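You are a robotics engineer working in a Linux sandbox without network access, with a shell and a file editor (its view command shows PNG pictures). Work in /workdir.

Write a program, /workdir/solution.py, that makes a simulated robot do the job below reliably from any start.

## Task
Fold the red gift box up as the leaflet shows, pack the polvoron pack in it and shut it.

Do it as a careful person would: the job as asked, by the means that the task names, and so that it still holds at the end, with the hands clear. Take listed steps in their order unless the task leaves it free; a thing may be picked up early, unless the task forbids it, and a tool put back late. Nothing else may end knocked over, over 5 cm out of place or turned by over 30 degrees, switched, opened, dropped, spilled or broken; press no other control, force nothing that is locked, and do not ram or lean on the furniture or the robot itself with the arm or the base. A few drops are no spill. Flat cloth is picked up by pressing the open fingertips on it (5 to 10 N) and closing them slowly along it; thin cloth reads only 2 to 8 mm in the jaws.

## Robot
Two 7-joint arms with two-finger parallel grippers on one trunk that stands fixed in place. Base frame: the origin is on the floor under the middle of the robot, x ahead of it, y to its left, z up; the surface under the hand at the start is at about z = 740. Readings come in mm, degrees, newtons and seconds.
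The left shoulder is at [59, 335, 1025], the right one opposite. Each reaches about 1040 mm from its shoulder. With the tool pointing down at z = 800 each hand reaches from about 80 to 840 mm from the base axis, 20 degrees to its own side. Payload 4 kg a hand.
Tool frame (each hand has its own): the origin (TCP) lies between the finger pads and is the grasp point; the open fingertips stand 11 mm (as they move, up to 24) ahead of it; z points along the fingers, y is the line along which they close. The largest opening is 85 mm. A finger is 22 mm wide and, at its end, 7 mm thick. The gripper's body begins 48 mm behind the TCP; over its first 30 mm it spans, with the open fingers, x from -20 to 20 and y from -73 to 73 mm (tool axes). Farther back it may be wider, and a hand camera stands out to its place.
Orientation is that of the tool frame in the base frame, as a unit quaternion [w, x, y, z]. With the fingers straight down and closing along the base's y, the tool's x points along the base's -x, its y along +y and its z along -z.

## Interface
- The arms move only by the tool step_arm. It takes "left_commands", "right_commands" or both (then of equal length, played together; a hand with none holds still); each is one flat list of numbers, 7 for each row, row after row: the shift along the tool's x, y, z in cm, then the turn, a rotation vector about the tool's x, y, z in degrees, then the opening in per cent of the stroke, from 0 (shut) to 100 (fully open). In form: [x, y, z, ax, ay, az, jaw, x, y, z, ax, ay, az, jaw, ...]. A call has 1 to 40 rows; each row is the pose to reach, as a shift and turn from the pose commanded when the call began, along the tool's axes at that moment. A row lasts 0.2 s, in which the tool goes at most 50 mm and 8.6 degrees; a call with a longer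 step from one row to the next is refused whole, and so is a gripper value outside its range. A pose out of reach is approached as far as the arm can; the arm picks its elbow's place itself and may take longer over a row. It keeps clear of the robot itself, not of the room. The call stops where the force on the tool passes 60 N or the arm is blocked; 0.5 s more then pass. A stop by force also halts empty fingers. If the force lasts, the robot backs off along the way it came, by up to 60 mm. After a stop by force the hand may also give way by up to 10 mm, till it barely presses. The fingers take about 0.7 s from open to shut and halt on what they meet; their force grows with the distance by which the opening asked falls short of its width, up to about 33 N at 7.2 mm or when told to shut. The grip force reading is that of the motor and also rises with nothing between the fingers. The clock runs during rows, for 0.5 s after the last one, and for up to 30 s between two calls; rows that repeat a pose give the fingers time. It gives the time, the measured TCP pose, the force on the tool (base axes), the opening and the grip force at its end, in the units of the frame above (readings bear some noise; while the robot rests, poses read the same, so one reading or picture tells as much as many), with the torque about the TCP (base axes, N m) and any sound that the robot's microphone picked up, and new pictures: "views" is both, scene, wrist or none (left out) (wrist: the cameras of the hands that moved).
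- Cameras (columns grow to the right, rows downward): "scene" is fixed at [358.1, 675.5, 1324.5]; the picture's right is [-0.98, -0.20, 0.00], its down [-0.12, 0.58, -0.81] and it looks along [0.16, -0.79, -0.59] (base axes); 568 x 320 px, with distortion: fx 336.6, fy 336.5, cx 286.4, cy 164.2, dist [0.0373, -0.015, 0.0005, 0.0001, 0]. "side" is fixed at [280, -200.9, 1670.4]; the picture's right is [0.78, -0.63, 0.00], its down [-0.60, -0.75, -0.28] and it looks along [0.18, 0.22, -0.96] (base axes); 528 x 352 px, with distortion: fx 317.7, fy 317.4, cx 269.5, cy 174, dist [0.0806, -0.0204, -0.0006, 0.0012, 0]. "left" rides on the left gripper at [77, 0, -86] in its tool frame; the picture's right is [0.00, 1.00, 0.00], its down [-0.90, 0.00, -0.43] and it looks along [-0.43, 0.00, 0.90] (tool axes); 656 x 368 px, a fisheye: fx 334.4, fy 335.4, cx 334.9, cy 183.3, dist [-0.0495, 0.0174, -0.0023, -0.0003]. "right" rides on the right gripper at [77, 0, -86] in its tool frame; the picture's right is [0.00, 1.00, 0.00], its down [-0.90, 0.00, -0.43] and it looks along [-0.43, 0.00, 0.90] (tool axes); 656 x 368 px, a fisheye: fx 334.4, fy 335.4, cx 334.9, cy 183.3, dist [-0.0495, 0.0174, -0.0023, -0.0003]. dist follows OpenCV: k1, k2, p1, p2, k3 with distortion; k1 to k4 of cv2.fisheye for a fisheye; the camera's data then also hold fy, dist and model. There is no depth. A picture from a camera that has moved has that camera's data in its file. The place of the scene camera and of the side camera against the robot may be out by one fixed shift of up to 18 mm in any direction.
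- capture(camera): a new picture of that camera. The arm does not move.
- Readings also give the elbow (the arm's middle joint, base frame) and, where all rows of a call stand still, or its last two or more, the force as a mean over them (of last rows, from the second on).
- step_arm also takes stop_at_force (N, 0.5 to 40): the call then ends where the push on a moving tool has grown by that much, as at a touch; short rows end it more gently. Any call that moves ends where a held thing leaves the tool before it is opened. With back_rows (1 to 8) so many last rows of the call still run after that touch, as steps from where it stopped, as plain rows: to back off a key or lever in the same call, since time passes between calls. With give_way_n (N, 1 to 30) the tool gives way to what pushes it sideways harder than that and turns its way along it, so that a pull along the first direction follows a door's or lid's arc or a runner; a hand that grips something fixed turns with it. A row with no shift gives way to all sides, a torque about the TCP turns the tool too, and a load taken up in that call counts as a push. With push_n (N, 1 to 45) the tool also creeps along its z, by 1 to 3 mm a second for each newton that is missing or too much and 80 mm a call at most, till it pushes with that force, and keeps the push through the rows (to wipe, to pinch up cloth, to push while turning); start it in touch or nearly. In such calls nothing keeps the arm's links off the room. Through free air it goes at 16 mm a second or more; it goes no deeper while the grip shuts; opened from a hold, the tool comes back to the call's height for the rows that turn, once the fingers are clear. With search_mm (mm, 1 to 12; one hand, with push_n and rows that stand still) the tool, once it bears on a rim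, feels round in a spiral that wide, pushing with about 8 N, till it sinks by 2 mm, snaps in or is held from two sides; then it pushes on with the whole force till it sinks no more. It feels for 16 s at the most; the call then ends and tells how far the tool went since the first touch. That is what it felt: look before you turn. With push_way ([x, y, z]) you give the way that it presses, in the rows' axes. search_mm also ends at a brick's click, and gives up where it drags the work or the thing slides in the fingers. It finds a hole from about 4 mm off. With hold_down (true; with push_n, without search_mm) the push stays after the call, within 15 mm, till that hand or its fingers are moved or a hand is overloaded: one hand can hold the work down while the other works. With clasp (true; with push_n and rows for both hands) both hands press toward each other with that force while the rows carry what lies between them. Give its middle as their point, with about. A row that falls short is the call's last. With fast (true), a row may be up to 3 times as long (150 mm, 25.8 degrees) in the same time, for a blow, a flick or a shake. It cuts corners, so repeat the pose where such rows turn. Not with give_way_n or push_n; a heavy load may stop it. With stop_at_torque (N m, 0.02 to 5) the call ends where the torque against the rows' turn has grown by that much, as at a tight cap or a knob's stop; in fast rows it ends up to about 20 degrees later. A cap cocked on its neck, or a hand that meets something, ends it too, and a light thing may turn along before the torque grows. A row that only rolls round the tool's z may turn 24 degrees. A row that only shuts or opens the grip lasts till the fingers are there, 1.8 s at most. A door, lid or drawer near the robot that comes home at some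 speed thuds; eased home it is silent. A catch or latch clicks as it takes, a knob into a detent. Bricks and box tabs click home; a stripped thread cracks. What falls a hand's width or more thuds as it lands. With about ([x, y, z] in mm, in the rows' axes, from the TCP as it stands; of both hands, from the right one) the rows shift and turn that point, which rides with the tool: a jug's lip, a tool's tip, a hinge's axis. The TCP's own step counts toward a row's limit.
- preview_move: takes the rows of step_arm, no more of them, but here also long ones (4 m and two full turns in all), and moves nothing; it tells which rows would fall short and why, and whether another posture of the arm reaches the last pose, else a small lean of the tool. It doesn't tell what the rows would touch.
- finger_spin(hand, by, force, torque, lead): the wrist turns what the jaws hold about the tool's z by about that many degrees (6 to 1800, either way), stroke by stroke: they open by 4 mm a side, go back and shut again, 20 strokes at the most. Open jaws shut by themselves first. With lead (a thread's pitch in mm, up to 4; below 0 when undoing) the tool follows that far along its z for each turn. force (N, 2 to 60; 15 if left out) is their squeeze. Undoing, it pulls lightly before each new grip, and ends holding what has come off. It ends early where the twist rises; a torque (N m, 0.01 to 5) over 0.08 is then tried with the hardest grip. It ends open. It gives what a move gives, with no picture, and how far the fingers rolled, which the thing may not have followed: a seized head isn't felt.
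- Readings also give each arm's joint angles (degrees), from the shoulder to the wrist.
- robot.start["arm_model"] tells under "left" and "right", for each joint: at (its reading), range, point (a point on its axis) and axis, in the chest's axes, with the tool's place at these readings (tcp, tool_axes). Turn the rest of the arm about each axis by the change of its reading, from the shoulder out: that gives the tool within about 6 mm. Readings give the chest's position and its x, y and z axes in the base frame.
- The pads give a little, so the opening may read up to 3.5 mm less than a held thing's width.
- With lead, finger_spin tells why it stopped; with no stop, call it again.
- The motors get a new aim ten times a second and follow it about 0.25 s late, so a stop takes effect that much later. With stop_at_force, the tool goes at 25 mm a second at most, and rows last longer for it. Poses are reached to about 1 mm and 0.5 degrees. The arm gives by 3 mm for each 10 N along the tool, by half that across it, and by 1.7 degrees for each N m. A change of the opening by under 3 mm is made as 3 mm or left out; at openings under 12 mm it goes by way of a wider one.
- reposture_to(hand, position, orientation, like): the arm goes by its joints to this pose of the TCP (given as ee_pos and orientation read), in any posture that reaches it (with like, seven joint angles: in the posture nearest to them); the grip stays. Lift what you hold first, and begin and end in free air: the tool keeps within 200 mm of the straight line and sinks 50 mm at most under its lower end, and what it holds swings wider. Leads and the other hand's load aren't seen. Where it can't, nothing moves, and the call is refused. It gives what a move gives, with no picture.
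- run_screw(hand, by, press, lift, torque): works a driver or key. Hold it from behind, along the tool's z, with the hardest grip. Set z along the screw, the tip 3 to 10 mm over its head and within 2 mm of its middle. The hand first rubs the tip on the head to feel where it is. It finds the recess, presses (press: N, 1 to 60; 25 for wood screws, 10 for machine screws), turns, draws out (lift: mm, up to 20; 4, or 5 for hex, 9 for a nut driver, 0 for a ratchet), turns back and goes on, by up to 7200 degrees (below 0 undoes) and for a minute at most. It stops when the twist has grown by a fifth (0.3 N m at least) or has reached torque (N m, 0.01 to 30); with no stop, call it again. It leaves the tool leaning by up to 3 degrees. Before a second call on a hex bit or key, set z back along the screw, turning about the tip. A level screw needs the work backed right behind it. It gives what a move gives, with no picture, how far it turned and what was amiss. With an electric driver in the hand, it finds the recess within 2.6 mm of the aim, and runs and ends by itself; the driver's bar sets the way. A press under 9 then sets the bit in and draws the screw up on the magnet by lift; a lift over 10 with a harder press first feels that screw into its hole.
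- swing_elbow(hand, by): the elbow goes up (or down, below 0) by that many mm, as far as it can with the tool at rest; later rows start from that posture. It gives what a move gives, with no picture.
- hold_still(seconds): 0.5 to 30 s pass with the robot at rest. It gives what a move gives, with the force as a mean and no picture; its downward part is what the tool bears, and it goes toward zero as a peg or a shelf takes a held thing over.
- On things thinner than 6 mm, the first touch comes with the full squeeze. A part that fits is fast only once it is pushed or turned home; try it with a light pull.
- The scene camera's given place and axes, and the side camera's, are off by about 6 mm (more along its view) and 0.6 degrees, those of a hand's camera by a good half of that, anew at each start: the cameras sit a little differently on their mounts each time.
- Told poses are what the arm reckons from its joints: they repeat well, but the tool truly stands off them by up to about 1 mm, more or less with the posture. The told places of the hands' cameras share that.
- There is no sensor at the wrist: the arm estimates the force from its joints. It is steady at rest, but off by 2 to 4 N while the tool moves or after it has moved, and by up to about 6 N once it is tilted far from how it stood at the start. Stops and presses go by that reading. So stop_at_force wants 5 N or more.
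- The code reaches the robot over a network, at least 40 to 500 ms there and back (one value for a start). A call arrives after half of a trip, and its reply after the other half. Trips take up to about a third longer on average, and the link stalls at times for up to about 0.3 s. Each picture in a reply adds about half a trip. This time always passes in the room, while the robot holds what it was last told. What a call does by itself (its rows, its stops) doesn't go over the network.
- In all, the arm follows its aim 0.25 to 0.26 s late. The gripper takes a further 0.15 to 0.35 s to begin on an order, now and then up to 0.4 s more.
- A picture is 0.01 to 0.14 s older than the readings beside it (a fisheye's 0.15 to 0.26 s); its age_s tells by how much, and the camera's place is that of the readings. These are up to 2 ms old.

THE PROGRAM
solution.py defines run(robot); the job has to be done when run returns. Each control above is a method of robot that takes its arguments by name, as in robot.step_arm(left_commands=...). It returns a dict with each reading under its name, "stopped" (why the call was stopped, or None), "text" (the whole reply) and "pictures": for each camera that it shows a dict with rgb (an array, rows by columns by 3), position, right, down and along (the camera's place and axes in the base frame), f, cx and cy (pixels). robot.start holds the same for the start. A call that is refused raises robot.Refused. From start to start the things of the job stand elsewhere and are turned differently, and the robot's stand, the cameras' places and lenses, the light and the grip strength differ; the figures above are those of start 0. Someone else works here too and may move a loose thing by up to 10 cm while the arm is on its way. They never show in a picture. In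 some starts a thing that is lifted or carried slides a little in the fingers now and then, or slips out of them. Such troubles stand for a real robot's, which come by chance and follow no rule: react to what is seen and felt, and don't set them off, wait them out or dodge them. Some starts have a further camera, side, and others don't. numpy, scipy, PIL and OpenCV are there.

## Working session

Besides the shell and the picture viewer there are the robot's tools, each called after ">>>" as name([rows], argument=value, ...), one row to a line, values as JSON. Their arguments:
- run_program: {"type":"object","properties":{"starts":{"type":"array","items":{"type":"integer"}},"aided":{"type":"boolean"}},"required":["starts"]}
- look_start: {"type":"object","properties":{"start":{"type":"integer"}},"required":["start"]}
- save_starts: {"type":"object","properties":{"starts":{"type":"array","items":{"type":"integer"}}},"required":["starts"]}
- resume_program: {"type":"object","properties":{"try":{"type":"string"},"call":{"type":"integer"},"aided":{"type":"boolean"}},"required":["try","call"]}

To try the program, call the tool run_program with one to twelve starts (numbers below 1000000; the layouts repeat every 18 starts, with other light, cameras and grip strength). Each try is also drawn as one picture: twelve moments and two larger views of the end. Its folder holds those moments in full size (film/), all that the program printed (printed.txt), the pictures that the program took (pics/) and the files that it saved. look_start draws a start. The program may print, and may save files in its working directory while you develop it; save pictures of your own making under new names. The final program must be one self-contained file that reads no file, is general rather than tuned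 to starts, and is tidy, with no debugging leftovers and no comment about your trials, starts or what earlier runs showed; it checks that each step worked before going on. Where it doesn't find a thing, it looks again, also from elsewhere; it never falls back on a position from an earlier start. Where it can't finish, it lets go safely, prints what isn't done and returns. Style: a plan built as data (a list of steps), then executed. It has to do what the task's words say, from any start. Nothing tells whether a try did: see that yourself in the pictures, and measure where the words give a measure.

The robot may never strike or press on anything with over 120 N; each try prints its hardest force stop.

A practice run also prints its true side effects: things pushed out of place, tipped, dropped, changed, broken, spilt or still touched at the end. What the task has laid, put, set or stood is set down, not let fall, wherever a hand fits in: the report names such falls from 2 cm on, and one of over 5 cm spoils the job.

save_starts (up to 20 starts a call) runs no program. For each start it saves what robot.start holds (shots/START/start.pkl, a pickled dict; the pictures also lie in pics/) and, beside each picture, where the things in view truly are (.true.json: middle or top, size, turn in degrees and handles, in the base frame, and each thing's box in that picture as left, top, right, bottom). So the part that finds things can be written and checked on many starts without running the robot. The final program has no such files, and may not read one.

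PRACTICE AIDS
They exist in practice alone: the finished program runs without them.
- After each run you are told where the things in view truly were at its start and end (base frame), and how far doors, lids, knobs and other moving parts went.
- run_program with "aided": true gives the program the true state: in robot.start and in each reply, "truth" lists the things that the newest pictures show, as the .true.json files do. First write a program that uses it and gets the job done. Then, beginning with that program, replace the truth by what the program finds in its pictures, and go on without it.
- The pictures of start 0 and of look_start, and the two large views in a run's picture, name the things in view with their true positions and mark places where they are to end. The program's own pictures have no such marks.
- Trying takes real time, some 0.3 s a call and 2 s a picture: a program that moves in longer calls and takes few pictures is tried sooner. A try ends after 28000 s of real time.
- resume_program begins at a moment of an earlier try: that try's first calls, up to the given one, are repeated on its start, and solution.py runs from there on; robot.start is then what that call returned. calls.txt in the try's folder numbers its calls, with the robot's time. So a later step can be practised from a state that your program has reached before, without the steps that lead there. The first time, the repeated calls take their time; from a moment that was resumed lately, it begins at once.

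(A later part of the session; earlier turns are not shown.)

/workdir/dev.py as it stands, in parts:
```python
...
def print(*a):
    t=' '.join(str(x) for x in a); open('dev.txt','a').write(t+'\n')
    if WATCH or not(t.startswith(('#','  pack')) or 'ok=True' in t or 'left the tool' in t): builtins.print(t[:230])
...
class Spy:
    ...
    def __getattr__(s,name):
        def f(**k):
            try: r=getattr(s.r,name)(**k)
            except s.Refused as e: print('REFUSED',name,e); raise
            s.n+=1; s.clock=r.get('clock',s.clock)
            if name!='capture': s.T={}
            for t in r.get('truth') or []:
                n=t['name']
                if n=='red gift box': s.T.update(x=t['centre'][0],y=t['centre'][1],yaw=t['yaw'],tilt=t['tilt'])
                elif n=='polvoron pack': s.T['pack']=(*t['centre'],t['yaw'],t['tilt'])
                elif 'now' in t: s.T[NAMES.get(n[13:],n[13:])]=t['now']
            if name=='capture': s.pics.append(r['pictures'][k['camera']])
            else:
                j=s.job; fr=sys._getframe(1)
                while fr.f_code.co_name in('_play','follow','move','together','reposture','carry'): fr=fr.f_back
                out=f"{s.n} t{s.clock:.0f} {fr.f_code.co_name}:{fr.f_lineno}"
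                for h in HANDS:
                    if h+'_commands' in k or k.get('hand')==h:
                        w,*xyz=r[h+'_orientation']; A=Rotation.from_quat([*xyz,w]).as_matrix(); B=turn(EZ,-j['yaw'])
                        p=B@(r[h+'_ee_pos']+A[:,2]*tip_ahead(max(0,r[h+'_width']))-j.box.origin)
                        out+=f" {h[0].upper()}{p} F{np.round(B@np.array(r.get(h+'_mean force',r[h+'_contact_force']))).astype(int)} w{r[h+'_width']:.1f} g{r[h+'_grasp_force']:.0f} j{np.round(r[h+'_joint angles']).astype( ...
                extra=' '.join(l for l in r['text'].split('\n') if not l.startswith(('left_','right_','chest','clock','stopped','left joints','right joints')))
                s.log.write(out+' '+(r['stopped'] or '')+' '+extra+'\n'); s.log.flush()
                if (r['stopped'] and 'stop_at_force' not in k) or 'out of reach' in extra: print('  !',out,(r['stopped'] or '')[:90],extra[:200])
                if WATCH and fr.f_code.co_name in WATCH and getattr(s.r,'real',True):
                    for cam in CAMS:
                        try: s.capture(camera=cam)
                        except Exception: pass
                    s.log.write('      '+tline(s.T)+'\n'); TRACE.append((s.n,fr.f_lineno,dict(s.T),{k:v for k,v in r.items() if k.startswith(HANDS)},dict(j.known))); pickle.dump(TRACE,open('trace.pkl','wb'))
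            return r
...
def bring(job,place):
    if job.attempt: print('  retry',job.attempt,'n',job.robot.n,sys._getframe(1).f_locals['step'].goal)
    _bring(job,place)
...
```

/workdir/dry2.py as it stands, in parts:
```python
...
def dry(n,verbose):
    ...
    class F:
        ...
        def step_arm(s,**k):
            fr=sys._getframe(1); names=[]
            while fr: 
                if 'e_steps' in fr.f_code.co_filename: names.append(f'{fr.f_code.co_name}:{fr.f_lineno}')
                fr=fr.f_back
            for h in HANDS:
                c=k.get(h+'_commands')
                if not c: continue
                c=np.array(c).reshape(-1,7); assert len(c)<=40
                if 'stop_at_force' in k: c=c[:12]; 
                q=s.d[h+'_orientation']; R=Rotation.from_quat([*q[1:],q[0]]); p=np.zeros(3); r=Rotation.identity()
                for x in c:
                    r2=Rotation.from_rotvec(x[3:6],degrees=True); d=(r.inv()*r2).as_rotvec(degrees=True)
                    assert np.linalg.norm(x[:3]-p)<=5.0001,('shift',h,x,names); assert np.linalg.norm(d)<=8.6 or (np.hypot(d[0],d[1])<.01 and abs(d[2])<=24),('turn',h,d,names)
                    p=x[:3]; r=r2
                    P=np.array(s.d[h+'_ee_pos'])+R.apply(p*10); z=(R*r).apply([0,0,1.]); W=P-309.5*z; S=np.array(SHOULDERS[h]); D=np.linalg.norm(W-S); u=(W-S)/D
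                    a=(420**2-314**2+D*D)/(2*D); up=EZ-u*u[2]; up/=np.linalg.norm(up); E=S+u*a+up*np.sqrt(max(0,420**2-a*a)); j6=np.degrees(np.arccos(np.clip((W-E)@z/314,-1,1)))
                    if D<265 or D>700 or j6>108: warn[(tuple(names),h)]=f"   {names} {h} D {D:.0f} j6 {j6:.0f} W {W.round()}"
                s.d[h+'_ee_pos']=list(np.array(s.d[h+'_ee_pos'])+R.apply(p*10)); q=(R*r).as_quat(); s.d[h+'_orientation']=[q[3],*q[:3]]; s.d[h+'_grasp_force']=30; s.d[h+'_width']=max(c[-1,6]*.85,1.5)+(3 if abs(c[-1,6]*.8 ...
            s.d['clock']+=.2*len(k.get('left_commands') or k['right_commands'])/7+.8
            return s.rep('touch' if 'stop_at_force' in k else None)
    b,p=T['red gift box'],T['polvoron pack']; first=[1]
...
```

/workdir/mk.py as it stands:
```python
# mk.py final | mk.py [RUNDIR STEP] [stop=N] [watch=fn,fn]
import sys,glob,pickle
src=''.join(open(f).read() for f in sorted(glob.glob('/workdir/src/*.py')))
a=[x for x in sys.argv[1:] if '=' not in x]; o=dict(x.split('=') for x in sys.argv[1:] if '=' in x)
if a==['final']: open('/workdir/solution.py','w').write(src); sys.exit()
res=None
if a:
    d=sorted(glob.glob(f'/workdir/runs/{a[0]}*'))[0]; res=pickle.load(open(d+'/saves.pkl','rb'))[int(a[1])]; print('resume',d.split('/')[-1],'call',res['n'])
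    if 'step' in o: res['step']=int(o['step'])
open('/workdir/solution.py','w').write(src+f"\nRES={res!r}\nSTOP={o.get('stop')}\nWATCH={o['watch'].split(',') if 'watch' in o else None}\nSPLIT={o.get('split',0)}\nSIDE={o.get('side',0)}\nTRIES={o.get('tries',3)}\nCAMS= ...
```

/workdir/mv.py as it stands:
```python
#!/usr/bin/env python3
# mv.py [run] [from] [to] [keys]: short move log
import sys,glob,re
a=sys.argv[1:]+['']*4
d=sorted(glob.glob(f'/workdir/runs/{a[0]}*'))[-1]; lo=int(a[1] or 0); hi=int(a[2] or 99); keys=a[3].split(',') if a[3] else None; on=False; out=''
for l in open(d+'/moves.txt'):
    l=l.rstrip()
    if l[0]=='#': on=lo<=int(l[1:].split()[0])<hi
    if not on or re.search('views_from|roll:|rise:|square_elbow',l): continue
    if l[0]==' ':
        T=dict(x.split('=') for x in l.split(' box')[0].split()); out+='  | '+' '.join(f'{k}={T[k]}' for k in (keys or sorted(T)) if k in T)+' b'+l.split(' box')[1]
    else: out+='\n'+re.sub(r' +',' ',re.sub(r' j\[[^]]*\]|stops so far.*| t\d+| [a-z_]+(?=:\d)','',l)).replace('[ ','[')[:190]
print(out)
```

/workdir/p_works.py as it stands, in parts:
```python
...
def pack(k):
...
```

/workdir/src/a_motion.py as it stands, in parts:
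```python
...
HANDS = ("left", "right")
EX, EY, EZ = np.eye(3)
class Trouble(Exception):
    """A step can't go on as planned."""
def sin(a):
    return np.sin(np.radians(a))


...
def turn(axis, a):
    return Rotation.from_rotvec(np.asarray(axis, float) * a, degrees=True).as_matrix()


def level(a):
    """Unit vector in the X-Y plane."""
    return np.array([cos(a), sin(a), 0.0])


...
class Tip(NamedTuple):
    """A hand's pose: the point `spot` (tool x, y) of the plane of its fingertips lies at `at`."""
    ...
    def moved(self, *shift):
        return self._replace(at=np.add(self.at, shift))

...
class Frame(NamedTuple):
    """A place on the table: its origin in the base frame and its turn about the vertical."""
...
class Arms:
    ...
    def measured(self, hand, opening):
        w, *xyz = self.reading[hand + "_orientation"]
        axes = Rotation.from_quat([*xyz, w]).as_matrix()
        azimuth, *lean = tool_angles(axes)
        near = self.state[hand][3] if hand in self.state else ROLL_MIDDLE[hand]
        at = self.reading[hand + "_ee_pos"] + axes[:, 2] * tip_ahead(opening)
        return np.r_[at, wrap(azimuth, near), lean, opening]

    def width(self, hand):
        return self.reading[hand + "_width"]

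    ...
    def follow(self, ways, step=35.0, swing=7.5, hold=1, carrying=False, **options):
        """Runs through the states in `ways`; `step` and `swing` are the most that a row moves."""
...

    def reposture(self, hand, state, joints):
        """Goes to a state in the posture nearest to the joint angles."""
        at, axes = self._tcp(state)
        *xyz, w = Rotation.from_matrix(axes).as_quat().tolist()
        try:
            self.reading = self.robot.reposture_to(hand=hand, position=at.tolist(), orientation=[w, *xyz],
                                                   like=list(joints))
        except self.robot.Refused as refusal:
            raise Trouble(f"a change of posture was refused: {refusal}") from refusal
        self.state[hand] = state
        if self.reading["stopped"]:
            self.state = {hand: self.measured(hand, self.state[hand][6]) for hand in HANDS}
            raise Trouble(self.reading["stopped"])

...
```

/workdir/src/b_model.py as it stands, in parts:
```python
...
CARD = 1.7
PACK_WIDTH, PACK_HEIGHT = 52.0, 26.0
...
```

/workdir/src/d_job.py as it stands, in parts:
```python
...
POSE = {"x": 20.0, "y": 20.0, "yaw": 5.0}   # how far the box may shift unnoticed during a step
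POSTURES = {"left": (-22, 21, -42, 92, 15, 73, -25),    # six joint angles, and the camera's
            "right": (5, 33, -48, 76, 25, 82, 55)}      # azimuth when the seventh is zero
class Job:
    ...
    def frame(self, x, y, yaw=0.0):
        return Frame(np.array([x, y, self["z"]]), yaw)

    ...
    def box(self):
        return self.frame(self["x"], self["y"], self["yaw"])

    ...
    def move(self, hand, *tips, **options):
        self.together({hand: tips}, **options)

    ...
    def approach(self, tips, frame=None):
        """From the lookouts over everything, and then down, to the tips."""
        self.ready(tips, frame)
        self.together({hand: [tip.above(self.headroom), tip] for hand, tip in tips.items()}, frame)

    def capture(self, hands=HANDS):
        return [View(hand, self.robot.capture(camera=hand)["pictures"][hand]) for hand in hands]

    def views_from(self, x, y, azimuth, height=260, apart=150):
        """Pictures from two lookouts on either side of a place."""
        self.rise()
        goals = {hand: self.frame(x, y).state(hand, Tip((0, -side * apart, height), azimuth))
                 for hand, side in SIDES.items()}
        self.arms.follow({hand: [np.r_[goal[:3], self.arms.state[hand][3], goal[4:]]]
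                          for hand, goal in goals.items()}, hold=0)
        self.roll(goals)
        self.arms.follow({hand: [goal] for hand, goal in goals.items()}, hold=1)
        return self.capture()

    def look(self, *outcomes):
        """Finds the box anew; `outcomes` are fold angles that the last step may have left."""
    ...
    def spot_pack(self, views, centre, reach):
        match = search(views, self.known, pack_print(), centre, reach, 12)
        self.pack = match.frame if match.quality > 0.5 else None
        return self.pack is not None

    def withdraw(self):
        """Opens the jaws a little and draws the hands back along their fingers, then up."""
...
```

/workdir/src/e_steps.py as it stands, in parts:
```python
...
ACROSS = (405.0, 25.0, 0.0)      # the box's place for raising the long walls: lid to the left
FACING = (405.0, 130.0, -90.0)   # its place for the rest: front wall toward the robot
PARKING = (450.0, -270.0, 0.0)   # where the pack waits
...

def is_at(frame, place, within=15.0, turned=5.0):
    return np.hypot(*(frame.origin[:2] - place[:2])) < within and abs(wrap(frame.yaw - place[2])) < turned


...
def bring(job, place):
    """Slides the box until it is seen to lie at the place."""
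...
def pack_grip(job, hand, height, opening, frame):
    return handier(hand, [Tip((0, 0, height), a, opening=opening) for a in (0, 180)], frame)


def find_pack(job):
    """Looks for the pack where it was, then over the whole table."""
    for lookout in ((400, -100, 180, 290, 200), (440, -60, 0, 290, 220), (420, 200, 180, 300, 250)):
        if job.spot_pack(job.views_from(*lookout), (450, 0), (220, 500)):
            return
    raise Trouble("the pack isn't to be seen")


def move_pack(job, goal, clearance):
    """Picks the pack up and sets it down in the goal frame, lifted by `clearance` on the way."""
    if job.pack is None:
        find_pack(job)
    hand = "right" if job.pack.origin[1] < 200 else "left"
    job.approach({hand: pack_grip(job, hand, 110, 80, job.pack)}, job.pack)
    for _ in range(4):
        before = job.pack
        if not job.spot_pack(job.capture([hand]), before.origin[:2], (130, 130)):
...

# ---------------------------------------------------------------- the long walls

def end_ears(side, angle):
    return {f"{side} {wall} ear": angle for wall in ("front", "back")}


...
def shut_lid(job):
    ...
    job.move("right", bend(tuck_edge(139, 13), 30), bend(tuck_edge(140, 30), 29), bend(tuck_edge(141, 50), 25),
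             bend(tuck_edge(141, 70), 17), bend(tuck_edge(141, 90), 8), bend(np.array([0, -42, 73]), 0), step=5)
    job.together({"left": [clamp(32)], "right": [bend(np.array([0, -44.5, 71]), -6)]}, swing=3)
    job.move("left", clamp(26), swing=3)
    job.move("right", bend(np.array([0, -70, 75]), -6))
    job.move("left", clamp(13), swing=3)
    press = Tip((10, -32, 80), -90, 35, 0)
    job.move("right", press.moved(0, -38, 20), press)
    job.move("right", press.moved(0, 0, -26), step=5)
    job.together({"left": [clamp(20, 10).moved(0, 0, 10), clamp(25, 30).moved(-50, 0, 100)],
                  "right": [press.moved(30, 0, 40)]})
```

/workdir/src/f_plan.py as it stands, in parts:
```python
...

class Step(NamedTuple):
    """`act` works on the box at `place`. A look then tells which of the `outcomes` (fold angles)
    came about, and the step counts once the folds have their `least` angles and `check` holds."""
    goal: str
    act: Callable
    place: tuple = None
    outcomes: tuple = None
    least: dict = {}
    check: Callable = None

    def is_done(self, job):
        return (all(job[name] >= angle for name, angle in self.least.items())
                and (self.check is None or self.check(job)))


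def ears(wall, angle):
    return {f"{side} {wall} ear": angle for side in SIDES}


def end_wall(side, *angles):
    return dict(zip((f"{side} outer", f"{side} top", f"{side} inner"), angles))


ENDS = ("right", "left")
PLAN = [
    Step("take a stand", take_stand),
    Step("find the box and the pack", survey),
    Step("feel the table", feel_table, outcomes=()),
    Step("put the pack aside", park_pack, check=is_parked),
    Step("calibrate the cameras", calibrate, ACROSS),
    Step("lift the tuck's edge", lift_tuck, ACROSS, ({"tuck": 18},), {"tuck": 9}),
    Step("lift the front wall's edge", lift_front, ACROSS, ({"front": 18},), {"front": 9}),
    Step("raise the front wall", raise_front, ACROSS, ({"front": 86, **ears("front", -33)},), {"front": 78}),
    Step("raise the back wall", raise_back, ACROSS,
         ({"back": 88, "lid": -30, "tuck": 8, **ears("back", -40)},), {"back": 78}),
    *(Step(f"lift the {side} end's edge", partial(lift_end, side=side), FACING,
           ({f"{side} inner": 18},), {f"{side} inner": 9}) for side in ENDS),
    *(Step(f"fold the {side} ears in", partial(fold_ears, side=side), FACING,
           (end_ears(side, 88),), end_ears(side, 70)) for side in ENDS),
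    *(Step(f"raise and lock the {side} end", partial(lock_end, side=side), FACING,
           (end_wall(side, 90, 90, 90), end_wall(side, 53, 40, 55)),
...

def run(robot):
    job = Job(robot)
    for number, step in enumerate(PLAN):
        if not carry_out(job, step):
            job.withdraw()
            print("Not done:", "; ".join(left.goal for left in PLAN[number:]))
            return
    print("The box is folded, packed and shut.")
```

```bash
cd /workdir && python3 - <<'E'
f='src/a_motion.py'; s=open(f).read()
s=s.replace('''    def reposture(self, hand, state, joints):''','''    def settle(self):
        """In free air a hand stands where it was told to, so a difference is left over from a stop."""
        for hand, state in self.state.items():
            actual = self.measured(hand, state[6])
            if np.abs(actual - state).max() > 2:
                self.state[hand] = actual

    def reposture(self, hand, state, joints):''')
open(f,'w').write(s)

f='src/d_job.py'; s=open(f).read()
s=s.replace('''POSTURES = {''','''RESTS = {"left": (420, 460), "right": (420, -260)}   # where a hand is out of the other's way
POSTURES = {''')
s=s.replace('''        """From the lookouts over everything, and then down, to the tips."""
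''','''        """From the lookouts over everything, and then down, to the tips."""
        for hand, state in self.arms.state.items():
            if hand not in tips and state[2] > self["z"] + 240:
                self.arms.follow({hand: [np.r_[RESTS[hand], state[2:]]]}, hold=0)
''')
s=s.replace('''        self.arms.follow({hand: [goal] for hand, goal in goals.items()}, hold=1)
''','''        self.arms.follow({hand: [goal] for hand, goal in goals.items()}, hold=1)
        self.arms.settle()
''')
open(f,'w').write(s)

f='src/e_steps.py'; s=open(f).read()
s=s.replace("within=15.0, turned=5.0)","within=16.0, turned=7.0)")
a=s.index('def move_pack('); b=s.index('# ---------------------------------------------------------------- the long walls')
s=s[:a]+'''def take_pack(job):
    """Grips the pack once it is seen to lie under the jaws; returns the hand and the pack's frame."""
    if job.pack is None:
        find_pack(job)
    hand = "right" if job.pack.origin[1] < 200 else "left"
    job.approach({hand: pack_grip(job, hand, 110, 70, job.pack)}, job.pack)
    for _ in range(4):
        before = job.pack
        if not job.spot_pack(job.capture([hand]), before.origin[:2], (130, 130)):
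            raise Trouble("the pack isn't where it was")
        low = job.arms.state[hand][2] < job["z"] + 75
        if low and is_at(job.pack, (*before.origin[:2], before.yaw), 4, 4):
            break
        job.move(hand, pack_grip(job, hand, 65, 70, job.pack), frame=job.pack, hold=2)
    else:
        raise Trouble("the pack doesn't lie still")
    start, job.pack = job.pack, None
    job.move(hand, pack_grip(job, hand, 11, 70, start), frame=start, step=5, stop_at_force=10)
    if job.arms.reading["stopped"]:
        raise Trouble("a finger met something on its way down")
    job.move(hand, pack_grip(job, hand, 11, PACK_WIDTH - 3, start), frame=start, hold=3)
    if job.arms.width(hand) < PACK_WIDTH - 2:
        raise Trouble("the jaws missed the pack")
    return hand, start


def move_pack(job, goal, over_wall=False):
    """Carries the pack low over the table to the goal frame and sets it down there."""
    hand, start = take_pack(job)

    def held(x, lift, frame=goal):
        return frame.state(hand, pack_grip(job, hand, 11 + lift, PACK_WIDTH - 3, frame).moved(x, 0, 0))

    way = [held(0, 12, start)]
    if over_wall and is_at(start, (*goal.origin[:2], start.yaw), 190):
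        way = [held(0, 66, start), held(0, 66)]
    elif over_wall:
        beside = 190 * np.sign((start.origin - goal.origin) @ level(goal.yaw))
        way += [held(beside, 12), held(beside, 66), held(0, 66)]
    job.arms.follow({hand: [*way, held(0, 12)]}, step=20, swing=6, hold=0, carrying=True)
    job.arms.follow({hand: [held(0, 0)]}, step=4)
    job.move(hand, pack_grip(job, hand, 11, 60, goal), frame=goal, hold=3)
    job.move(hand, *(pack_grip(job, hand, z, 60, goal) for z in (25, 110)), frame=goal, step=15, hold=2)
    job.spot_pack(job.capture([hand]), goal.origin[:2], (60, 60))


def park_pack(job):
    move_pack(job, job.frame(*PARKING))


def is_parked(job):
    return job.pack is not None and job.pack.origin[1] + 68 * abs(sin(job.pack.yaw)) < -235


def pack_box(job):
    move_pack(job, Frame(job.box.origin + CARD * EZ, job["yaw"]), over_wall=True)


def is_packed(job):
    if job.pack is None:
        return False
    x, y, _ = turn(EZ, -job["yaw"]) @ (job.pack.origin - job.box.origin)
    return abs(x) < 12 and abs(y) < 16 and abs(sin(job.pack.yaw - job["yaw"])) < 0.15


'''+s[b:]
s=s.replace("press.moved(0, 0, -26), step=5)","press.moved(0, 0, -28), step=5)")
s+='''def press_lid(job):
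    tip = Tip((0, -36, 75), -90)
    job.approach({"right": tip})
    job.move("right", tip.moved(0, 0, -28), step=4, hold=2)
    job.move("right", tip, step=6)


'''
open(f,'w').write(s)

f='src/f_plan.py'; s=open(f).read()
a=s.index('class Step('); b=s.index('def run(')
s=s[:a]+'''class Step(NamedTuple):
    """`act` works on the box at `place`, once the earlier steps that it `needs` still hold. A look
    then tells which of the `outcomes` (fold angles) came about, and `check` whether that will do."""
    goal: str
    act: Callable
    place: tuple = None
    outcomes: tuple = None
    check: Callable = None
    needs: tuple = ()


def folded(least, *names):
    """A check that each of the folds has at least that angle."""
    return lambda job: all(job[name] >= least for name in names)


def end_steps(side):
    """The steps that one end takes: lifting its edge, folding its ears, locking it, folding its wing."""
    chain = [f"{side} {name}" for name in ("outer", "top", "inner")]
    ears, wing = end_ears(side, 88), f"{side} wing"
    lift = Step(f"lift the {side} end's edge", partial(lift_end, side=side), FACING, ({chain[2]: 18},),
                lambda job: sum(job[name] for name in chain) >= 9)
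    fold = Step(f"fold the {side} ears in", partial(fold_ears, side=side), FACING, (ears,), folded(70, *ears))
    lock = Step(f"raise and lock the {side} end", partial(lock_end, side=side), FACING,
                (dict(zip(chain, (90, 90, 90))), dict(zip(chain, (53, 40, 55)))),
                lambda job: side in job.clicked and job[chain[0]] >= 84, (lift.goal, fold.goal))
    return lift, fold, lock, Step(f"fold the {side} wing in", partial(fold_wing, side=side), FACING,
                                  ({wing: 91, "lid": -15},), folded(80, wing))


LIFTS, EARS, LOCKS, WINGS = zip(end_steps("right"), end_steps("left"))
PLAN = [
    Step("take a stand", take_stand),
    Step("find the box and the pack", survey),
    Step("feel the table", feel_table, outcomes=()),
    Step("put the pack aside", park_pack, check=is_parked),
    Step("calibrate the cameras", calibrate, ACROSS),
    Step("lift the tuck's edge", lift_tuck, ACROSS, ({"tuck": 18},),
         lambda job: job["tuck"] >= 9 or job["back"] >= 30),
    Step("lift the front wall's edge", lift_front, ACROSS, ({"front": 18},), folded(9, "front")),
    Step("raise the front wall", raise_front, ACROSS,
         ({"front": 86, "left front ear": -33, "right front ear": -33},), folded(78, "front"),
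         ("lift the front wall's edge",)),
    Step("raise the back wall", raise_back, ACROSS,
         ({"back": 85, "lid": -28, "tuck": 5, "left back ear": -40, "right back ear": -40},), folded(78, "back"),
         ("lift the tuck's edge",)),
    *LIFTS, *EARS, *LOCKS,
    Step("put the pack into the box", pack_box, FACING, (), is_packed),
    *WINGS,
    Step("tuck the lid in", shut_lid, FACING,
         ({"lid": 89, "tuck": 90}, {"lid": 30, "tuck": 55}, {"lid": 24, "tuck": 3}), folded(72, "lid"),
         tuple(step.goal for step in WINGS)),
    Step("press the lid shut", press_lid, None, ({"lid": 89},), folded(85, "lid"), ("tuck the lid in",)),
]
ATTEMPTS = 3


def carry_out(job, step):
    """Tries a step until it is seen to be done."""
    for attempt in range(ATTEMPTS):
        if not all(earlier.check(job) or carry_out(job, earlier) for earlier in PLAN if earlier.goal in step.needs):
            return False
        job.attempt, acted = attempt, False
        try:
            if step.place is not None:
                bring(job, step.place)
            step.act(job)
            acted = True
        except Trouble as trouble:
            print(f"Trouble while trying to {step.goal}: {trouble}")
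            job.withdraw()
        try:
            if step.outcomes is not None or (step.place is not None and not acted):
                job.look(*step.outcomes or ())
        except Trouble as trouble:
            print(f"Trouble while checking: {trouble}")
            continue
        if step.check(job) if step.check else acted:
            return True
    return False


'''+s[b:]
open(f,'w').write(s)
E
python3 dry2.py 1 0; python3 mk.py 048_start14 15 watch=move_pack,press_lid split=1 tries=2
```

```text
Trouble while trying to put the pack aside: a finger met something on its way down
Trouble while trying to put the pack aside: a finger met something on its way down
Trouble while trying to put the pack aside: a finger met something on its way down
Not done: put the pack aside; calibrate the cameras; lift the tuck's edge; lift the front wall's edge; raise the front wall; raise the back wall; lift the right end's edge; lift the left end's edge; fold the right ears in; fold the left ears in; raise and lock the right end; raise and lock the left end; put the pack into the box; fold the right wing in; fold the left wing in; tuck the lid in; press the lid shut
1 [486.0, 151.0] 4.0 calls 46 87 s
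Trouble while trying to put the pack aside: a finger met something on its way down
Trouble while trying to put the pack aside: a finger met something on its way down
Trouble while trying to put the pack aside: a finger met something on its way down
Not done: put the pack aside; calibrate the cameras; lift the tuck's edge; lift the front wall's edge; raise the front wall; raise the back wall; lift the right end's edge; lift the left end's edge; fold the right ears in; fold the left ears in; raise and lock the right end; raise and lock the left end; put the pack into the box; fold the right wing in; fold the left wing in; tuck the lid in; press the lid shut
0 [474.0, 133.0] -123.0 calls 42 87 s
resume 048_start14 call 292
```

```bash
cd /workdir && python3 - <<'E'
s=open('dry2.py').read()
s=s.replace("            for h in HANDS:\n                c=k.get","            feel='feel_table' in ''.join(names) and 'stop_at_force' in k\n            for h in HANDS:\n                c=k.get").replace("if 'stop_at_force' in k: c=c[:12]","if feel: c=c[:12]").replace("'touch' if 'stop_at_force' in k else None","'touch' if feel else None")
open('dry2.py','w').write(s)
s=open('dev.py').read()
s=s.replace("if job.attempt: print('  retry'","if sys._getframe(1).f_locals['attempt']: print('  retry'")
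open('dev.py','w').write(s)
E
python3 dry2.py 1 0 | cut -c1-200; python3 mk.py 048_start14 15 watch=move_pack,press_lid split=1 tries=2
```

```text
The box is folded, packed and shut.
1 [486.0, 151.0] 4.0 calls 327 651 s
   ['fold_ears:360'] right D 263 j6 46 W [ 297. -227. 1004.]
The box is folded, packed and shut.
0 [474.0, 133.0] -123.0 calls 311 688 s
   ['carry:67', 'slide_blank:102', 'bring:133'] left D 265 j6 7 W [ 245.  153. 1072.]
resume 048_start14 call 292
```

>>> resume_program(try="048_start14", call=292, aided=true)

```text
start 14: the program ran to its end; ended at 771 s after 107 calls; force stops 0; side effects: none; picture: runs/049_start14/film.png
truly, at the start (base frame, mm): red gift box middle [349.0, 288.0, 741.0], turned -88.0 degrees; polvoron pack middle [380.0, -75.0, 753.0], turned -90.0 degrees; red gift box inside top [353.0, 288.0, 742.0], turned -88.0 degrees; red gift box right inner wall middle [356.0, 115.0, 741.0], turned to -0.0 degrees (shut 90.0, open 0.0); red gift box right wall top middle [355.0, 143.0, 741.0], turned to -0.0 degrees (shut 90.0, open 0.0); red gift box left inner wall middle [342.0, 461.0, 741.0], turned to -0.0 degrees (shut 90.0, open 0.0); red gift box left lid wing middle [499.0, 396.0, 741.0], turned to 0.0 degrees (shut 90.0, open 0.0); red gift box left back ear middle [420.0, 401.0, 741.0], turned to 0.0 degrees (shut 90.0, open 0.0); red gift box right outer wall middle [354.0, 171.0, 741.0], turned to -0.0 degrees (shut 90.0, open 0.0); red gift box left wall top middle [343.0, 433.0, 741.0], turned to -0.0 degrees (shut 90.0, open 0.0); red gift box right back ear middle [429.0, 181.0, 741.0], turned to 0.0 degrees (shut 90.0, open 0.0); red gift box right front ear middle [278.0, 175.0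, 741.0], turned to -0.0 degrees (shut 90.0, open 0.0); red gift box left outer wall middle [344.0, 405.0, 741.0], turned to -0.0 degrees (shut 90.0, open 0.0); red gift box right lid wing middle [508.0, 193.0, 741.0], turned to 0.0 degrees (shut 90.0, open 0.0); red gift box left front ear middle [269.0, 395.0, 741.0], turned to -0.0 degrees (shut 90.0, open 0.0); red gift box lid middle [502.0, 294.0, 741.0], turned to -0.0 degrees (shut 90.0, open 0.0)
truly, at the end (base frame, mm): red gift box right wall top middle [416.0, 46.0, 793.0], turned to 92.7 degrees (shut 90.0, open 0.0); red gift box left wall top middle [414.0, 224.0, 793.0], turned to 94.7 degrees (shut 90.0, open 0.0); red gift box right lid wing middle [416.0, 52.0, 772.0], turned to 89.7 degrees (shut 90.0, open 0.0); red gift box right outer wall middle [416.0, 44.0, 767.0], turned to 89.5 degrees (shut 90.0, open 0.0); red gift box right inner wall middle [416.0, 49.0, 767.0], turned to 86.5 degrees (shut 90.0, open 0.0); red gift box lid middle [415.0, 135.0, 791.0], turned to 91.2 degrees (shut 90.0, open 0.0); red gift box left lid wing middle [413.0, 217.0, 772.0], turned to 89.5 degrees (shut 90.0, open 0.0); red gift box left outer wall middle [414.0, 226.0, 767.0], turned to 89.5 degrees (shut 90.0, open 0.0); red gift box left inner wall middle [414.0, 221.0, 767.0], turned to 84.5 degrees (shut 90.0, open 0.0); red gift box back wall middle [466.0, 135.0, 767.0], turned to 91.2 degrees (shut 90.0, open 0.0); red gift box front wall middle [364.0, 134.0, 767.0], turned to 89.3 degrees (shut 90.0, open 0.0); gift box leaflet middle [764.0, 279.0, 873.0], turned -75.0 degrees
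truly, parts that move: red gift box right inner wall turns from 90 (shut) to 0 (open) degrees: -0 at the start, -0.1 to 108.4 on the way, 86.5 at the end; red gift box right wall top turns from 90 (shut) to 0 (open) degrees: -0 at the start, -0 to 100.1 on the way, 92.7 at the end; red gift box left inner wall turns from 90 (shut) to 0 (open) degrees: -0 at the start, -0.1 to 107.1 on the way, 84.5 at the end; red gift box left lid wing turns from 90 (shut) to 0 (open) degrees: 0 at the start, 0 to 172 on the way, 89.5 at the end; red gift box left back ear turns from 90 (shut) to 0 (open) degrees: 0 at the start, -81.9 to 169 on the way, 89.5 at the end; red gift box right outer wall turns from 90 (shut) to 0 (open) degrees: -0 at the start, -0.1 to 90.3 on the way, 89.5 at the end; red gift box left wall top turns from 90 (shut) to 0 (open) degrees: -0 at the start, -0 to 101.9 on the way, 94.7 at the end; red gift box right back ear turns from 90 (shut) to 0 (open) degrees: 0 at the start, -81.9 to 167.8 on the way, 89.5 at the end
#15 put the pack into the box n292 t0
  pack [ 452.  -272.2 -180. ] (452.0, -270.0, 753.0, -179.0, 0)
  pack [ 451.6 -272.  -179.5] (452.0, -270.0, 753.0, -179.0, 0)
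  pack [411.8 132.6 -90.4] (412.0, 134.0, 755.0, -89.0, 0)
  look n318 ok=True sh0.90/0.98 box 414,134,-89 err [ 0.9 -0.3 -0.4] 
#16 fold the right wing in n318 t616
  look n337 ok=True sh0.88/0.97 box 415,134,-89 err [ 1.   0.3 -0.1] li=-17(-18) RW=94(90)
#17 fold the left wing in n337 t652
  look n357 ok=True sh0.89/0.96 box 417,134,-89 err [ 1.  -0.4 -0.4] li=-19(-18) LW=95(90)
#18 tuck the lid in n357 t693
  ! 369 t720 shut_lid:1197 R[-21.4 -40.5 152.8] F[ 0  3 -2] w85.2 g0 j[ 72  33  -2 110  79  33 -46] stopped in row 2 (left hand): the held thing left the tool; the commanded pose is now the  
  look n385 ok=True sh0.97/0.99 box 416,134,-89 err [ 0.9 -1.  -0.5] li=91(91) tu=92
#19 press the lid shut n385 t750
  look n399 ok=True sh0.96/0.99 box 416,134,-89 err [ 0.8 -0.9 -0.3] li=92(91)
DONE 770.4
```

```bash
cd /workdir && ./mv.py 049 15 16 li,ba | cut -c1-150; ./mv.py 049 19 20 li,ba | cut -c1-150
```

```text
#15 put the pack into the box
293:630 L[-326.6 16.8 259.8] F[1 1 -1] w0.0 g28
296:632 R[405.7 37.9 110.3] F[1 0 1] w70.7 g0
298:859 R[406.2 38.7 65.5] F[2 0 0] w70.7 g0
300:863 R[406. 38.2 11.1] F[1 0 1] w70.7 g0
301:866 R[406. 38.1 11.3] F[2 0 0] w52.0 g18
302:885 R[-0.3 -0.7 25.3] F[2 1 -1] w52.0 g18  | li=-27 ba=90 b 407 134 -89 0
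304:886 R[-0.3 -0.1 14.3] F[3 1 -1] w52.0 g18  | li=-27 ba=90 b 408 134 -89 1
306:887 R[-0.2 0.1 13. ] F[3 1 0] w60.4 g0  | li=-29 ba=89 b 413 134 -89 0
308:888 R[0.2 0.1 27.4] F[3 1 0] w60.4 g0  | li=-29 ba=89 b 413 134 -89 0
310:888 R[0.4 -0.4 112.5] F[2 2 -1] w60.4 g0  | li=-29 ba=89 b 413 134 -89 0

#19 press the lid shut
386:630 L[-326.5 6.6 260.2] F[0 1 0] w0.0 g30
389:632 R[0.4 -36.2 74.9] F[3 0 1] w0.0 g30
390:1216 R[-0.4 -35.5 50. ] F[1 2 6] w0.0 g27  | li=91 ba=91 b 415 135 -89 0
392:1217 R[0.2 -36.1 75.2] F[2 2 -2] w0.0 g29  | li=91 ba=91 b 415 135 -89 0
```

```bash
cd /workdir; python3 mk.py
```

```text
(no output)
```

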